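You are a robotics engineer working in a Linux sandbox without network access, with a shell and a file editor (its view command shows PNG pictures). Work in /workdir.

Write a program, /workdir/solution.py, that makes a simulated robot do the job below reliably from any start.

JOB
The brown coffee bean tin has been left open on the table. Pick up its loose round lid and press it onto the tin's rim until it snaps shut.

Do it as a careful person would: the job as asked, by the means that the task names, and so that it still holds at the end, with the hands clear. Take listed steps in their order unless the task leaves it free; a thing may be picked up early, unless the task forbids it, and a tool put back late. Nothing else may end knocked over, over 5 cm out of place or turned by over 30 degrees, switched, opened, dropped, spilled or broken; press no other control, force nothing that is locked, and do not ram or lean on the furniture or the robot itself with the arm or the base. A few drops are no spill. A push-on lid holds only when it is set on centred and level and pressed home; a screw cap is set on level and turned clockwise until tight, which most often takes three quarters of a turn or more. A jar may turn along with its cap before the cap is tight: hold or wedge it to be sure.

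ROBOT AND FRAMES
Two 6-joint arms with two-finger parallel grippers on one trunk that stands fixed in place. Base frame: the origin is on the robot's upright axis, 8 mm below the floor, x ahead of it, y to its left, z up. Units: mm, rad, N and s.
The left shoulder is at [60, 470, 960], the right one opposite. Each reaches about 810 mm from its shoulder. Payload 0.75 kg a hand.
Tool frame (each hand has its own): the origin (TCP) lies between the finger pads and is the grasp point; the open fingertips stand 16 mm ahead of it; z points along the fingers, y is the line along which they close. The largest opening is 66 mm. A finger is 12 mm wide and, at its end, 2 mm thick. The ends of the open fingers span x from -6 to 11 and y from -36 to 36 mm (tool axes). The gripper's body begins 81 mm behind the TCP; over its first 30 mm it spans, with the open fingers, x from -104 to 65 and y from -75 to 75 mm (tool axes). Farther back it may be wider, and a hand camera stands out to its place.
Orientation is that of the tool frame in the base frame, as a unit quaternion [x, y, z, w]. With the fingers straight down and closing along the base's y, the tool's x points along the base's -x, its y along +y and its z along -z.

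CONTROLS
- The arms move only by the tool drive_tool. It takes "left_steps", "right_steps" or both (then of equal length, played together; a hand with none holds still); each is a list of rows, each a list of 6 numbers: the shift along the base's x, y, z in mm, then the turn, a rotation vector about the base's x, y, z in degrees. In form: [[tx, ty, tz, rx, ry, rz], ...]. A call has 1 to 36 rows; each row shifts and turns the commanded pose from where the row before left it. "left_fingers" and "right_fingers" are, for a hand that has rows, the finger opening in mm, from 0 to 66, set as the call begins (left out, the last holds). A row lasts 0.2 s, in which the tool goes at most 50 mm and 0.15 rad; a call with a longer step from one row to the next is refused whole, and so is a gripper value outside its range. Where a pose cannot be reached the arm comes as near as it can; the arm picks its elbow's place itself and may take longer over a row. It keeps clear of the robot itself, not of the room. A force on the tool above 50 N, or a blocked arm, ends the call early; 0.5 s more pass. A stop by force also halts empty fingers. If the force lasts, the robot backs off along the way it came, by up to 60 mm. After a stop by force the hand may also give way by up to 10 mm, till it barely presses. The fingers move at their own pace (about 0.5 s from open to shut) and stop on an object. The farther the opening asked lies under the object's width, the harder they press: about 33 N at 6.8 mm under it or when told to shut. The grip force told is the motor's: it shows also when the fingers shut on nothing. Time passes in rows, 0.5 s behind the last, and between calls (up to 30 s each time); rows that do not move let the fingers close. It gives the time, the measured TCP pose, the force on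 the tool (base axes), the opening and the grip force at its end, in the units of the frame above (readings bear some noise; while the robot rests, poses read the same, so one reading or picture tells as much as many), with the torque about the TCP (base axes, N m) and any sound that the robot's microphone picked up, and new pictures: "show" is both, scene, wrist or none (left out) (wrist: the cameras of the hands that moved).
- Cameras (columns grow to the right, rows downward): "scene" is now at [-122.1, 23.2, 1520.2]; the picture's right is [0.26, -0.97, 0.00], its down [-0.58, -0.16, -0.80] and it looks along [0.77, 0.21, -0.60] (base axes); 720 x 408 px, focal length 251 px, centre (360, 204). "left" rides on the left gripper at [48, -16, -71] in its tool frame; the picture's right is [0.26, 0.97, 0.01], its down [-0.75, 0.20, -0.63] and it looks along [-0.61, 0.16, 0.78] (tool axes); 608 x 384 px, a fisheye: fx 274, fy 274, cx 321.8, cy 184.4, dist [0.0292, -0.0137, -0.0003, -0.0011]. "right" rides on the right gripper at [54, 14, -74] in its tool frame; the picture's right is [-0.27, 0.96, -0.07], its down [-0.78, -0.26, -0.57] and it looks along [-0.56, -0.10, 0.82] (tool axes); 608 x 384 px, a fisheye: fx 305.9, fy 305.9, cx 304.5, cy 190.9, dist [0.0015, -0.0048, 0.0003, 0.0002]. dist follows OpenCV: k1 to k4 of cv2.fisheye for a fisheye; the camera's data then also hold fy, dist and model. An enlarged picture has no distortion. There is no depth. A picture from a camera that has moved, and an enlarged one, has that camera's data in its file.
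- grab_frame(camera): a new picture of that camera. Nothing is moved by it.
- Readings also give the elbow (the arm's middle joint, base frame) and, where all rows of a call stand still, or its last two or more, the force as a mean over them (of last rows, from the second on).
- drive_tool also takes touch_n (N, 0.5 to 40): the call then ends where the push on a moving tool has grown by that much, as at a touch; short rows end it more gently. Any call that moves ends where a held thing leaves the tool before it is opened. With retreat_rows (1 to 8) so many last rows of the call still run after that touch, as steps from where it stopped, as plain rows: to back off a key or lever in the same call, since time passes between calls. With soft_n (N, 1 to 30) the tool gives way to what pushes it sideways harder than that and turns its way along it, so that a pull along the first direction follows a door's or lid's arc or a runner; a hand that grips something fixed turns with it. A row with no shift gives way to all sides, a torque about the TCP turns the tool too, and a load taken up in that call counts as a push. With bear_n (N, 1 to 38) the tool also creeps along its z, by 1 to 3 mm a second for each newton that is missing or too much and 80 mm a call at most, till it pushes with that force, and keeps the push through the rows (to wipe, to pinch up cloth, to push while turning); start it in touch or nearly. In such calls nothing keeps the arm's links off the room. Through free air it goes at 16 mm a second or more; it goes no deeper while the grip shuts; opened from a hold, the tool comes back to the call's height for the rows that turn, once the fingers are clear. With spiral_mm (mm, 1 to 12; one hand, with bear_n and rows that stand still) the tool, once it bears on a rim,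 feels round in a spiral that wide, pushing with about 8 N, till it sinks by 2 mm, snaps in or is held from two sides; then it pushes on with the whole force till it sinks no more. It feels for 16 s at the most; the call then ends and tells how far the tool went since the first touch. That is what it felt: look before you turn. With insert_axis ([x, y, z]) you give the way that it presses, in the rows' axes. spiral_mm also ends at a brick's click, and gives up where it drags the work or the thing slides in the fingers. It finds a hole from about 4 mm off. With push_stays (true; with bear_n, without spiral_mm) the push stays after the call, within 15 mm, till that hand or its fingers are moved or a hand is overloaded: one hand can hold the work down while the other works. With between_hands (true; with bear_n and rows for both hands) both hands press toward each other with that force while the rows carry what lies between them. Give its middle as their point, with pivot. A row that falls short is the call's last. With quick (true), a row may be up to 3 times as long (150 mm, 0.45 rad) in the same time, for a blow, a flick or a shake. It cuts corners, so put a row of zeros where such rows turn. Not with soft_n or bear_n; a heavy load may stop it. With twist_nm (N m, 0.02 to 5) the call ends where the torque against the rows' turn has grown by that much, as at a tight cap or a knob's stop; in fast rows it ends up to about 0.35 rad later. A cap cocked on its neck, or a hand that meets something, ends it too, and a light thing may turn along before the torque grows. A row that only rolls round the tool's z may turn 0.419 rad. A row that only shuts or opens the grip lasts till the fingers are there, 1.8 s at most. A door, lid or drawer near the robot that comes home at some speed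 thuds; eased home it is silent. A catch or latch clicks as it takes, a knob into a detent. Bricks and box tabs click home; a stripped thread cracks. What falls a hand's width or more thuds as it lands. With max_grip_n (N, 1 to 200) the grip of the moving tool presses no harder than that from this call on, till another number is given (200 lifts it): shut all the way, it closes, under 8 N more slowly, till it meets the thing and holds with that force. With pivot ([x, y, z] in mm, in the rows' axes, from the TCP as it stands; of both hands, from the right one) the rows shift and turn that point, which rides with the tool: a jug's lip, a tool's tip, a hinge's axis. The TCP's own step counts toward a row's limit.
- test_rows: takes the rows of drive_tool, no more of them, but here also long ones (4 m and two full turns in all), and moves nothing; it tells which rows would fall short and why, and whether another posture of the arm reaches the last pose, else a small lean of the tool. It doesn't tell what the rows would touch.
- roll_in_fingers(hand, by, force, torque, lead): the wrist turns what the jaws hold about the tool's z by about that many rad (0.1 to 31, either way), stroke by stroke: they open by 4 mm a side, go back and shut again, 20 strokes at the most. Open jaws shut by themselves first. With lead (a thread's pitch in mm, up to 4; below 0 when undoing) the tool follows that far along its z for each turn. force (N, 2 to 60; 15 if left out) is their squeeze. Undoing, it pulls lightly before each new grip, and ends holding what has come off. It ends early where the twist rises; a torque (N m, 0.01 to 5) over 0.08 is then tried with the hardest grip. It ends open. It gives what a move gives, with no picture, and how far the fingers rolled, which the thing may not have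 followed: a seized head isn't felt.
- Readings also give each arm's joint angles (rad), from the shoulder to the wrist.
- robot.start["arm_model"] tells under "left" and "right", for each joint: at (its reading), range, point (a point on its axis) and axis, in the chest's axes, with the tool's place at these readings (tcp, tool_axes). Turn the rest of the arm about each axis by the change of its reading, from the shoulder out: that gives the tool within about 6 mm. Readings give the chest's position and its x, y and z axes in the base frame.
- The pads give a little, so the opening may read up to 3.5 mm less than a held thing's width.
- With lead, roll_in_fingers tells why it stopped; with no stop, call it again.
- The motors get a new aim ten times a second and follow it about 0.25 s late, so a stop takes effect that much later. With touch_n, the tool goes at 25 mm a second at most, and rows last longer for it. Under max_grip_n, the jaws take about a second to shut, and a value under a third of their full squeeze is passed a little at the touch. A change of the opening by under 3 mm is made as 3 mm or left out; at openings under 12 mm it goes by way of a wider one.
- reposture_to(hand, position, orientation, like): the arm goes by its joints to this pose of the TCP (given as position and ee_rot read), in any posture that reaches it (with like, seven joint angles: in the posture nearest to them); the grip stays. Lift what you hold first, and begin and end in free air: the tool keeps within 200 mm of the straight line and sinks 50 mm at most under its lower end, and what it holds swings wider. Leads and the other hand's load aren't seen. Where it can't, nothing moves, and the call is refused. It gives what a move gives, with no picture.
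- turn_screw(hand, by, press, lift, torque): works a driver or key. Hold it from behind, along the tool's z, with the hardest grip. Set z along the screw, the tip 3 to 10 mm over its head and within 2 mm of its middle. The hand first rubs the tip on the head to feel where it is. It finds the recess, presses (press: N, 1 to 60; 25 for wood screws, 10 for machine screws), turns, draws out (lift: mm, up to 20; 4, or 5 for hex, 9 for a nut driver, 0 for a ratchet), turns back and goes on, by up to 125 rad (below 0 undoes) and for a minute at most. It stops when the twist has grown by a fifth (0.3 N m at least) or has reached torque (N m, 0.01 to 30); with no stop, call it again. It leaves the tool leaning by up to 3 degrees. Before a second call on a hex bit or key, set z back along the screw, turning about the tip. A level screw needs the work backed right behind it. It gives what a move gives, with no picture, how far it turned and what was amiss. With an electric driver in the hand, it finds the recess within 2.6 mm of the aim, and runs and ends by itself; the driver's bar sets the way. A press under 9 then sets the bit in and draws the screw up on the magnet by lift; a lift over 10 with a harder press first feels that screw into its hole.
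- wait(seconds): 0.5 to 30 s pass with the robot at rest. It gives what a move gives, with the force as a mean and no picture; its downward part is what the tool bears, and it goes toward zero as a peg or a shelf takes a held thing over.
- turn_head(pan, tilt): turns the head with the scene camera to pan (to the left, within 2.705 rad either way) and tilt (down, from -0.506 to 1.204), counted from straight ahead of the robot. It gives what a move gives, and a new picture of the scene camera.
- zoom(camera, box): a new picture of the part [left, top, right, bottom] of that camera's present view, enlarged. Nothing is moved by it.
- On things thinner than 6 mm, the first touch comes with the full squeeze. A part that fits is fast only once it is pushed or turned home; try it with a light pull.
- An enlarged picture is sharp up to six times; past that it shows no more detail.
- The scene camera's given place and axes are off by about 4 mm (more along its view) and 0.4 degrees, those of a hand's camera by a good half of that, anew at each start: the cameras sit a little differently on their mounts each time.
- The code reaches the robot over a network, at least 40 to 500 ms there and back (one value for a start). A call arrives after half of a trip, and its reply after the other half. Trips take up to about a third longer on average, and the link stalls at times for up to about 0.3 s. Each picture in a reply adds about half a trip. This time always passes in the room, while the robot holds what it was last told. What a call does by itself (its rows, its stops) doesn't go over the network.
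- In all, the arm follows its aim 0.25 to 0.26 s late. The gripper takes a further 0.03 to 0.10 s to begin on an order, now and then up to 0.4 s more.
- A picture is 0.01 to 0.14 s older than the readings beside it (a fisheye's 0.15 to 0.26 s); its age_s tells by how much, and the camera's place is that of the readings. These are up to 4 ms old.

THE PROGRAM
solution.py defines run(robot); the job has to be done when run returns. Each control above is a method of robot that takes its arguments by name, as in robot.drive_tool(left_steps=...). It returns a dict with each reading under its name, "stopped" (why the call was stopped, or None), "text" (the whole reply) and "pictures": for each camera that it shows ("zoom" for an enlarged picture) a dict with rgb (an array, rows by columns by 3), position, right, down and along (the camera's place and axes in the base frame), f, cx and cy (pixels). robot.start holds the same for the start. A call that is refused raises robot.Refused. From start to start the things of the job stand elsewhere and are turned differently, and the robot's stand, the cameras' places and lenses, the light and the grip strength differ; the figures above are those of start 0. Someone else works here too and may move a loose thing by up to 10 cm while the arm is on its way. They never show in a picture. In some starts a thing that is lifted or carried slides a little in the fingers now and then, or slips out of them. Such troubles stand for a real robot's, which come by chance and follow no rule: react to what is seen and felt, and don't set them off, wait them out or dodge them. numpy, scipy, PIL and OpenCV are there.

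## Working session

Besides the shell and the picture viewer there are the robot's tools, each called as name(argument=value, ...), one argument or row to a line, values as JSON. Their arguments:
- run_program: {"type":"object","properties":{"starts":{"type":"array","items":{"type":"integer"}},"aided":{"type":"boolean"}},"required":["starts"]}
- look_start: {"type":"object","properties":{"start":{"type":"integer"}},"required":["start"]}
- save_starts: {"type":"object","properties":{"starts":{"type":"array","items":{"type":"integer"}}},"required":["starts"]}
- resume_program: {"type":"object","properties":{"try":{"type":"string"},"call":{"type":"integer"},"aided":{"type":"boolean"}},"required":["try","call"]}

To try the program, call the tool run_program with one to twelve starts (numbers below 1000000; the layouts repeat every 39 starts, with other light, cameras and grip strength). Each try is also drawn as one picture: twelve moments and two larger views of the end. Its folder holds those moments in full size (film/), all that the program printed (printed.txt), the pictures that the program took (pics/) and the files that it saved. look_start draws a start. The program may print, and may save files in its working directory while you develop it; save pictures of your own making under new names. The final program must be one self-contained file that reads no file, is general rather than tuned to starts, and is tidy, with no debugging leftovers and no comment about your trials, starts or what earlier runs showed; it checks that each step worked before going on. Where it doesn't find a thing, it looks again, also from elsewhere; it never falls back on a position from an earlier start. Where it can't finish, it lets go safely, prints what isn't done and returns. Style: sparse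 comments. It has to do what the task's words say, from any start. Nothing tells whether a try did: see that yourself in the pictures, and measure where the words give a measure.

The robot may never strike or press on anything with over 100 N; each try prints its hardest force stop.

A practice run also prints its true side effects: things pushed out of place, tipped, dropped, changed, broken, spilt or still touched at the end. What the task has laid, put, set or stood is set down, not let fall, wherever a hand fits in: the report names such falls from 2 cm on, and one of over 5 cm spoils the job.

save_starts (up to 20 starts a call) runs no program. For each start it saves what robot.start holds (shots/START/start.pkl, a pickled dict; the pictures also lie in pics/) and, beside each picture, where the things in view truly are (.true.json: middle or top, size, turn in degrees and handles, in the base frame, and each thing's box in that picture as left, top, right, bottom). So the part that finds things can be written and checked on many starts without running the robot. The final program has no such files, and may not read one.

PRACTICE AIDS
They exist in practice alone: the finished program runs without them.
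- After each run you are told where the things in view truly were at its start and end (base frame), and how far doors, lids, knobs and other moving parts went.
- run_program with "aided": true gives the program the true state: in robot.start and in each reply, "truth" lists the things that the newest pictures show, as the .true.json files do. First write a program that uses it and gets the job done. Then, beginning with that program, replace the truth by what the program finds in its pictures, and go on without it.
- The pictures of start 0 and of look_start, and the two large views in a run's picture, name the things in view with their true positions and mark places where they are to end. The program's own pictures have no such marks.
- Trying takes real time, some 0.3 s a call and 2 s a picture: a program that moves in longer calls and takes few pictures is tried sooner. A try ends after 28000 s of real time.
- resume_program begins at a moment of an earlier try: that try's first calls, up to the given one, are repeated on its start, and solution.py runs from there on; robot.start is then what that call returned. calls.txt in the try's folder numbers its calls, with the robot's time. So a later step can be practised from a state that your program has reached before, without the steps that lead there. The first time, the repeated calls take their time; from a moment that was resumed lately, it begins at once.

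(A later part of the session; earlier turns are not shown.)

View /workdir/pics/ends.png

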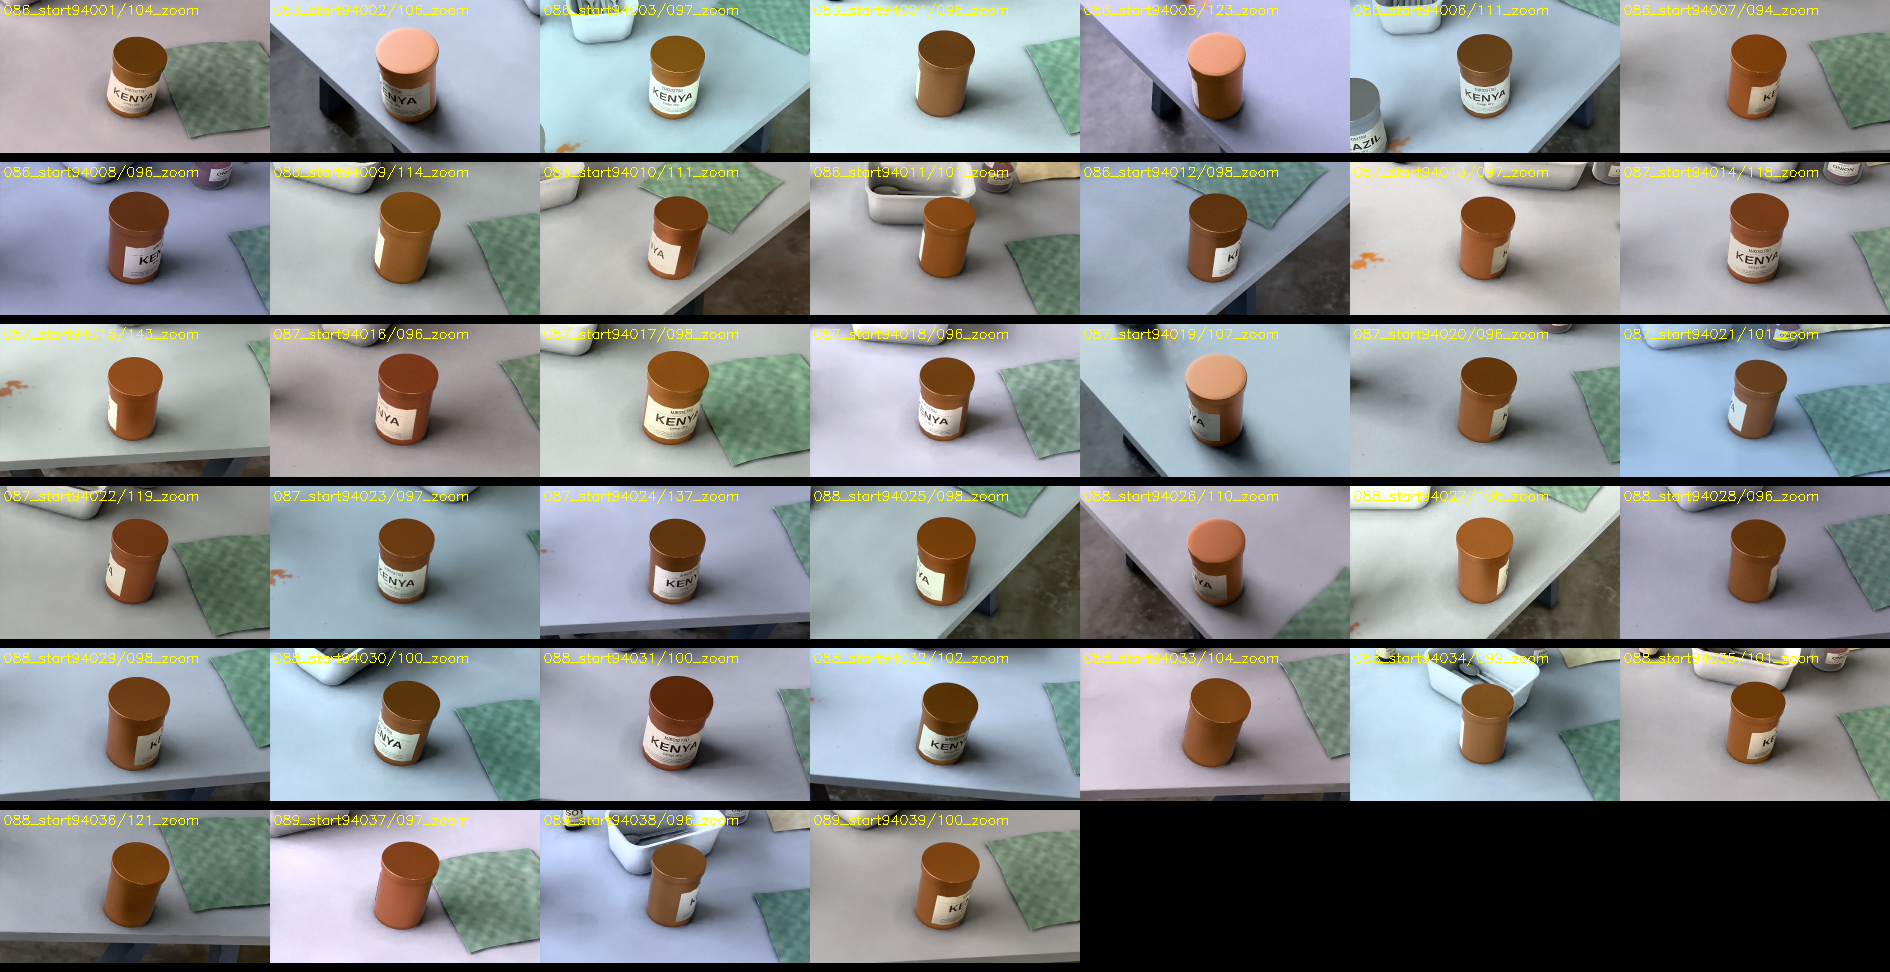

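View /workdir/pics/long1.png

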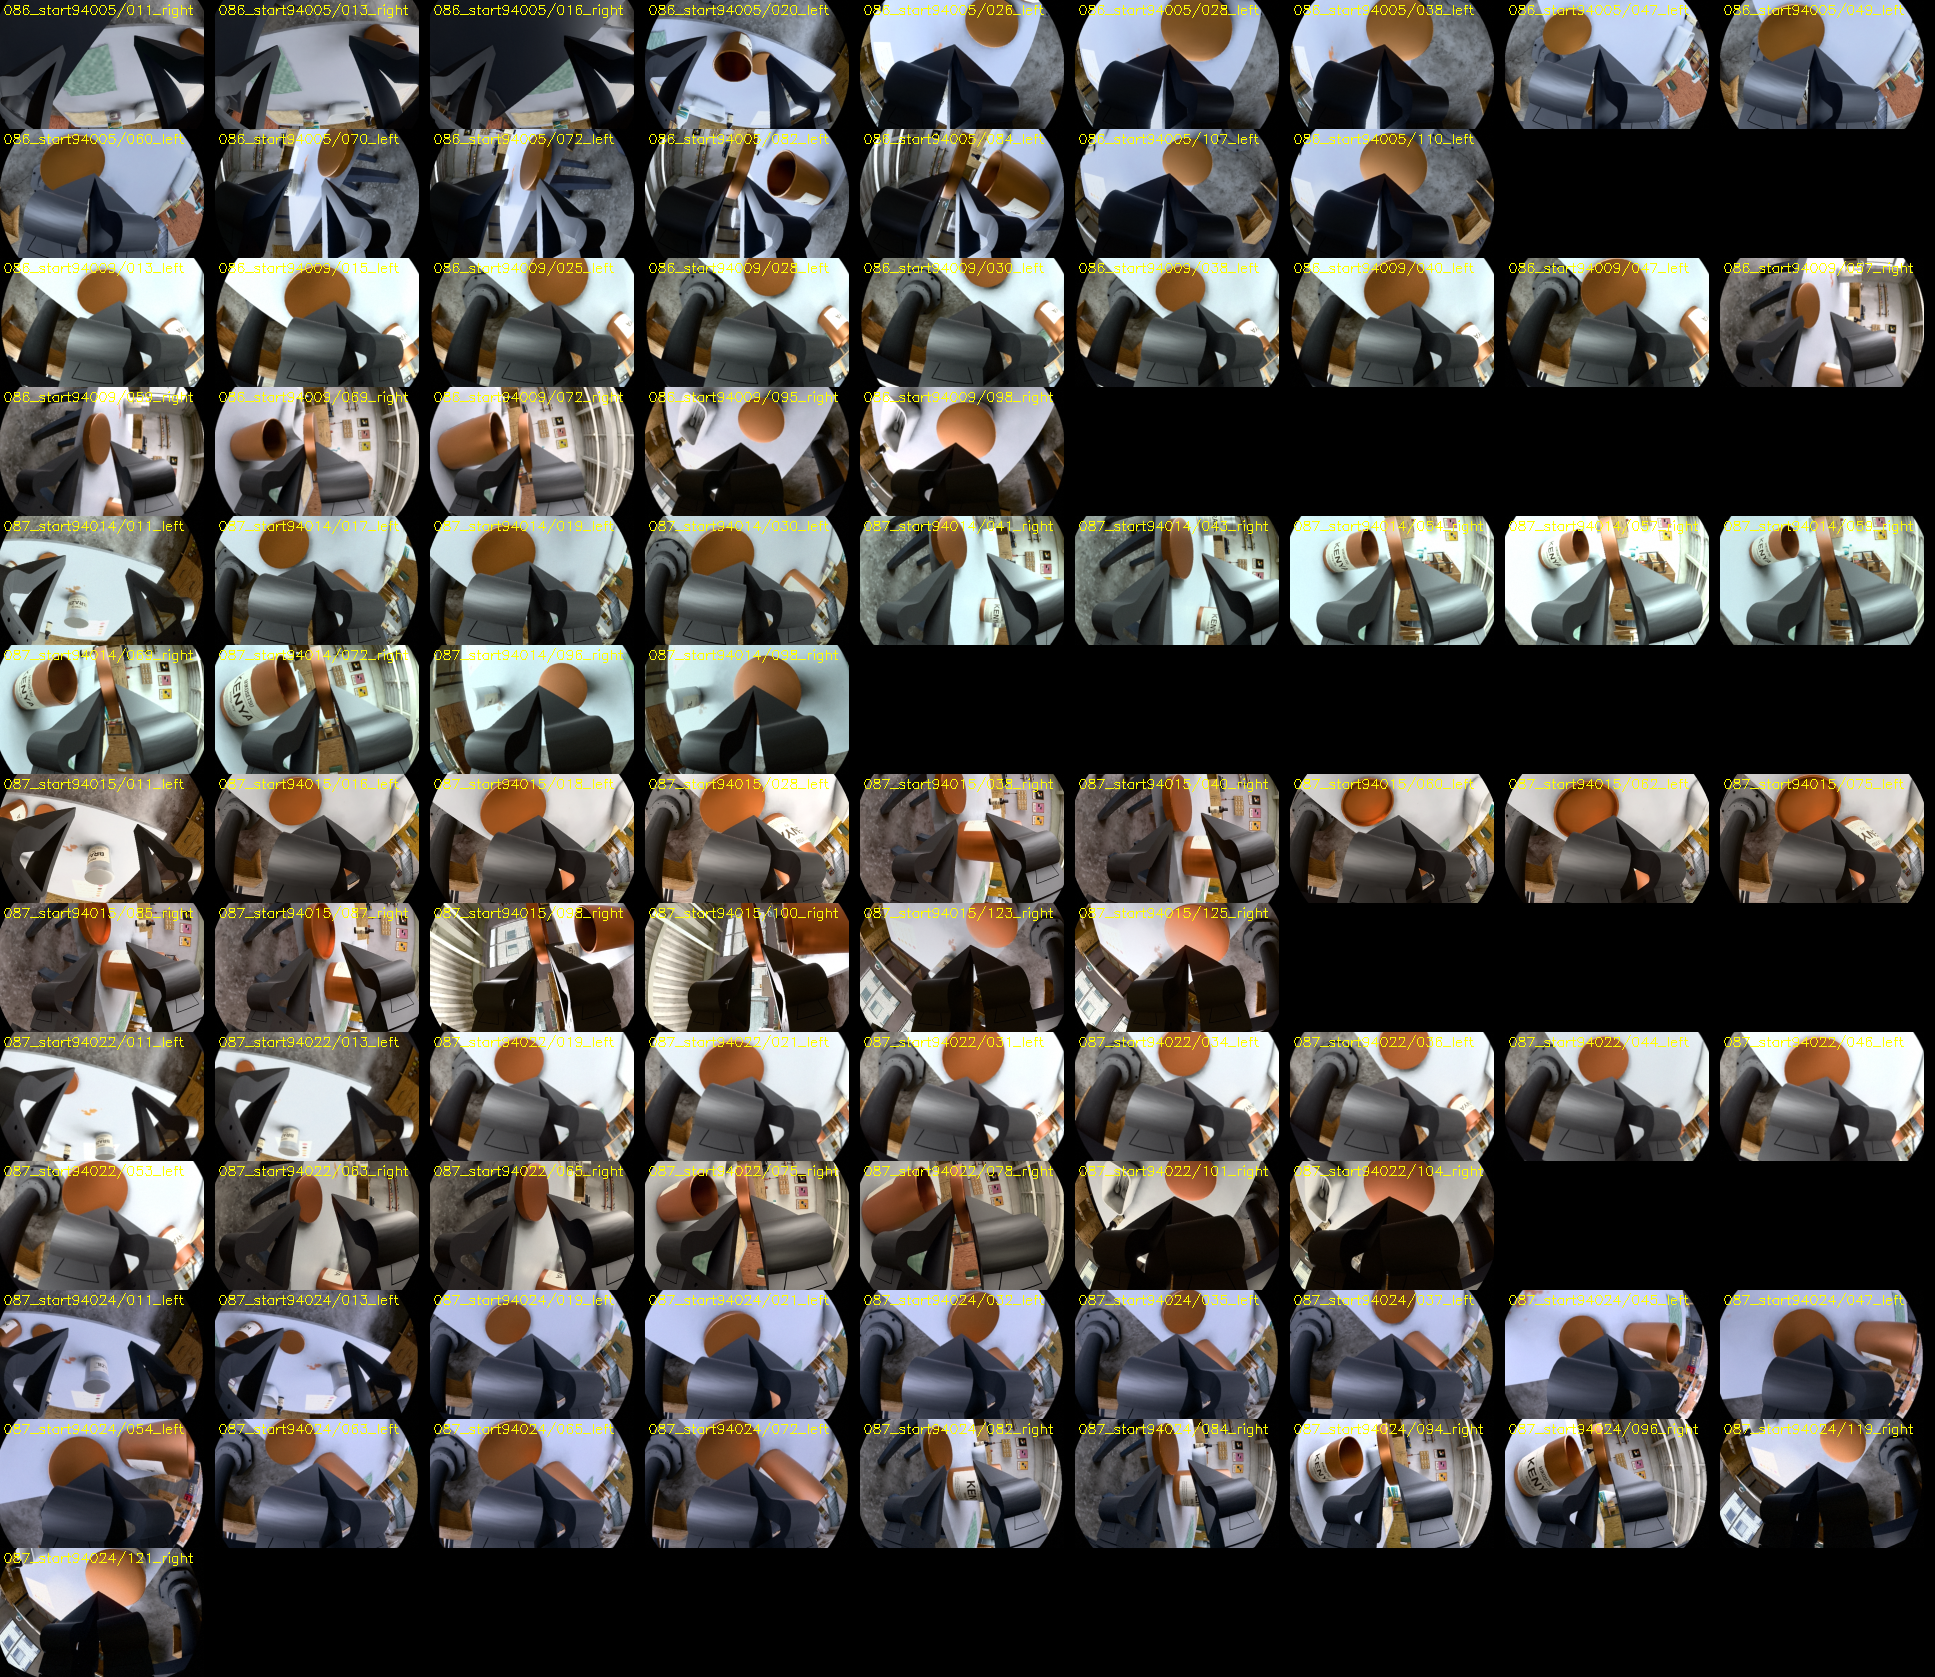

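View /workdir/pics/long2.png

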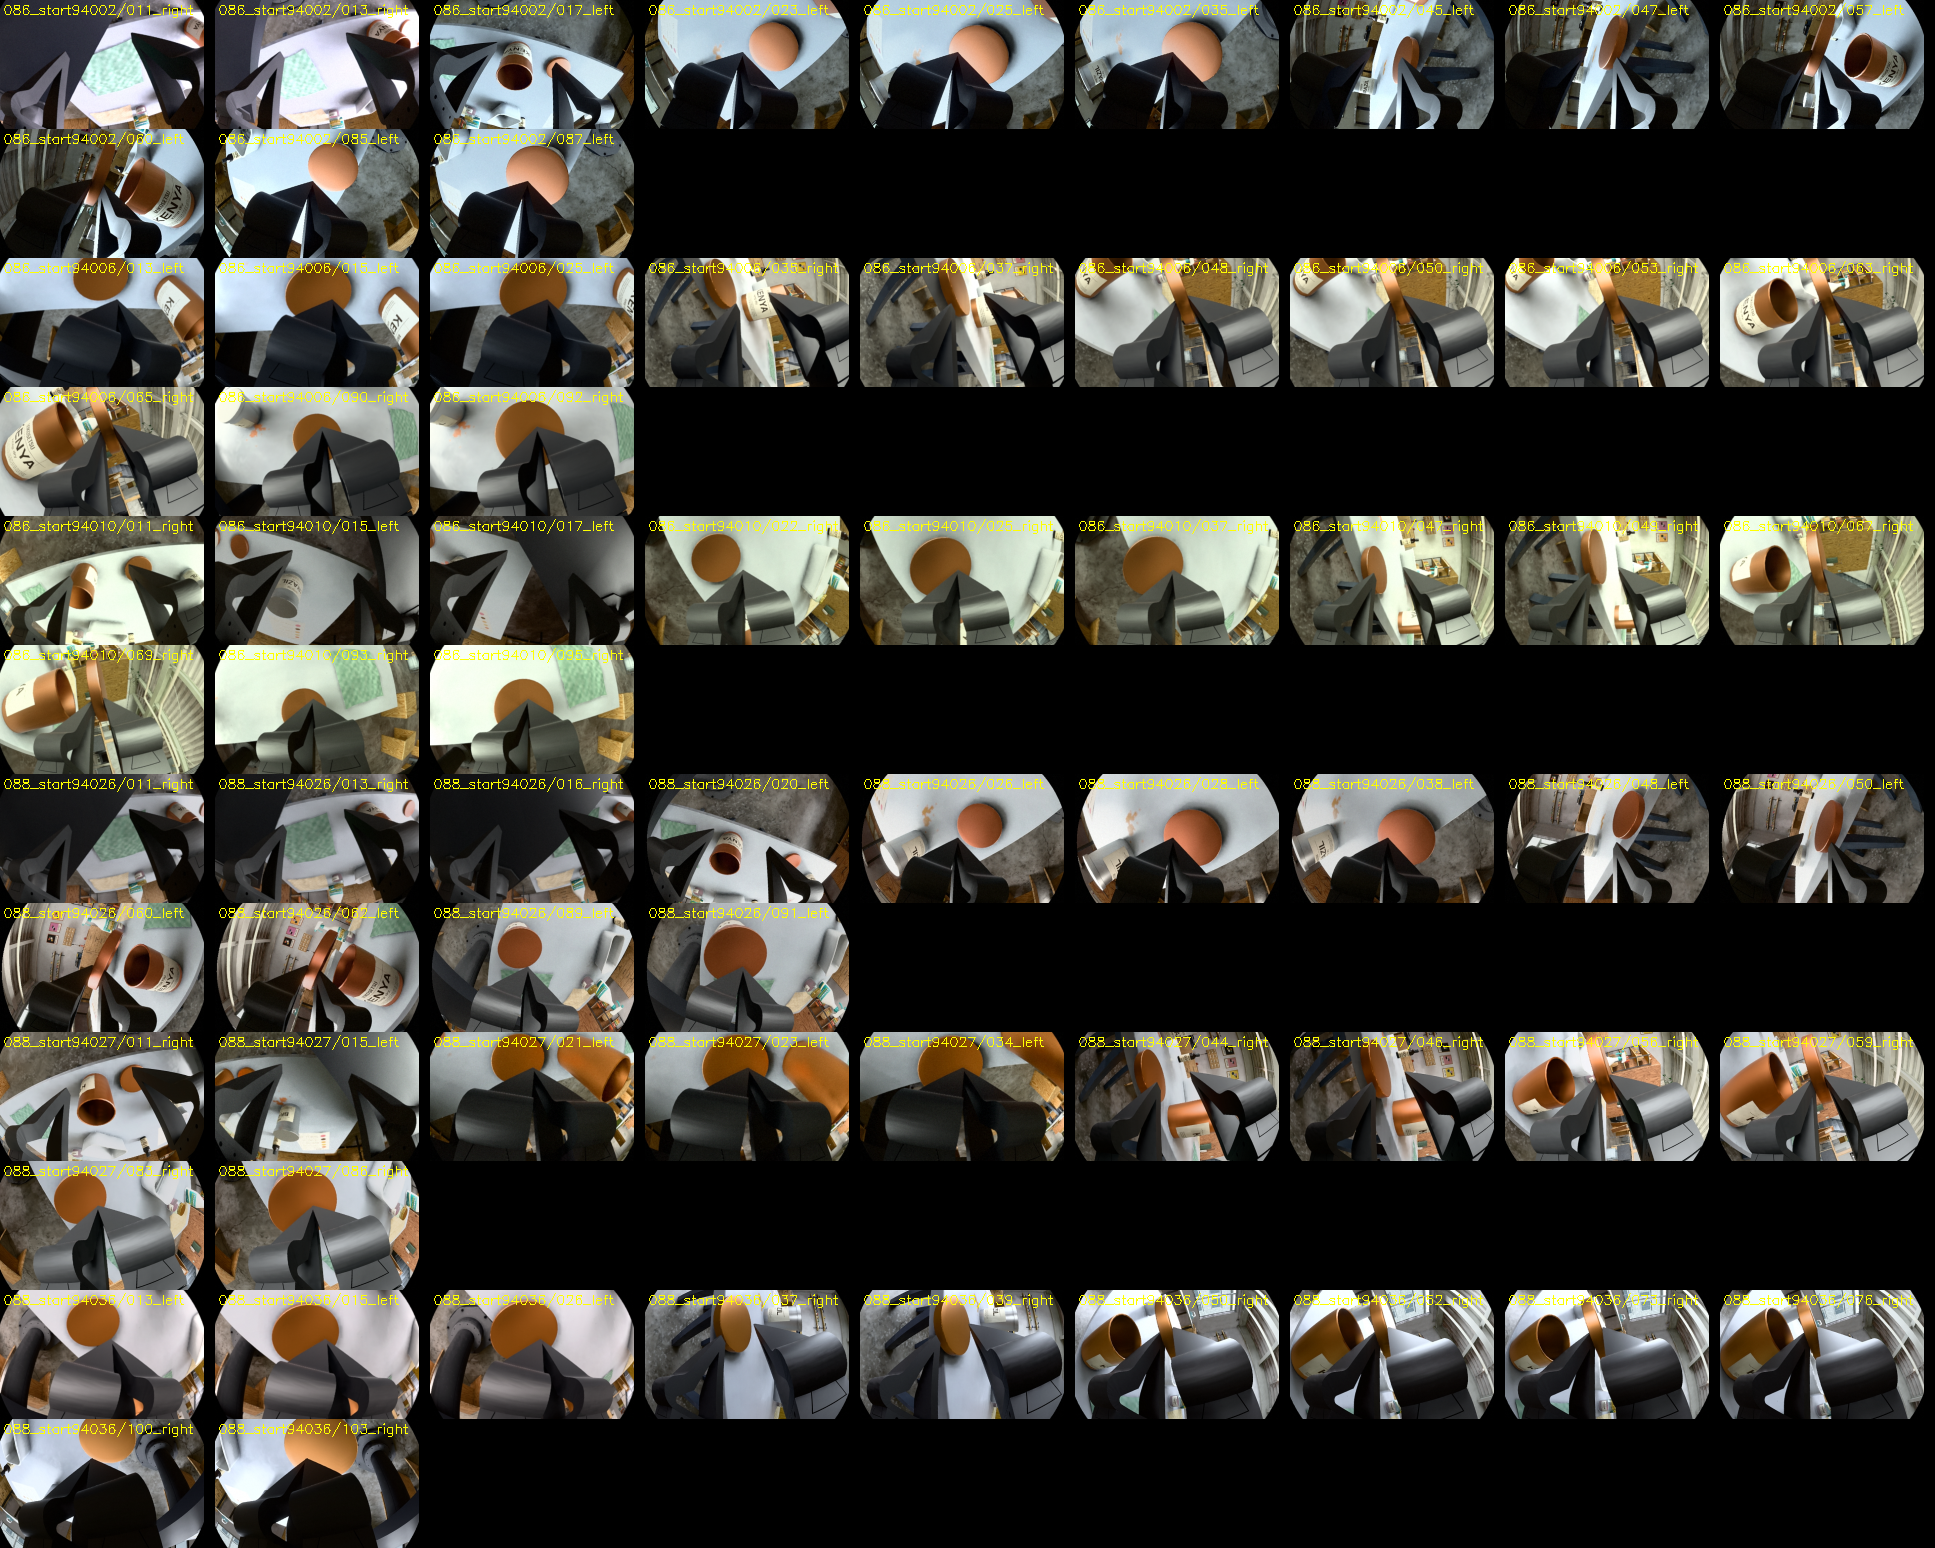

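```bash
cd /workdir; cmp solution.py runs/089_start94039/solution.py && cmp solution.py runs/086_start94001/solution.py && echo "same as tested"; grep -nE "truth|pickle|open\(|imwrite|note" solution.py; grep -n "print(" solution.py
```

```text
same as tested
1416:                    print("The lid has snapped shut on the tin.")
1429:        print(f"Not done: the tin is not shut; {trouble}.")
```

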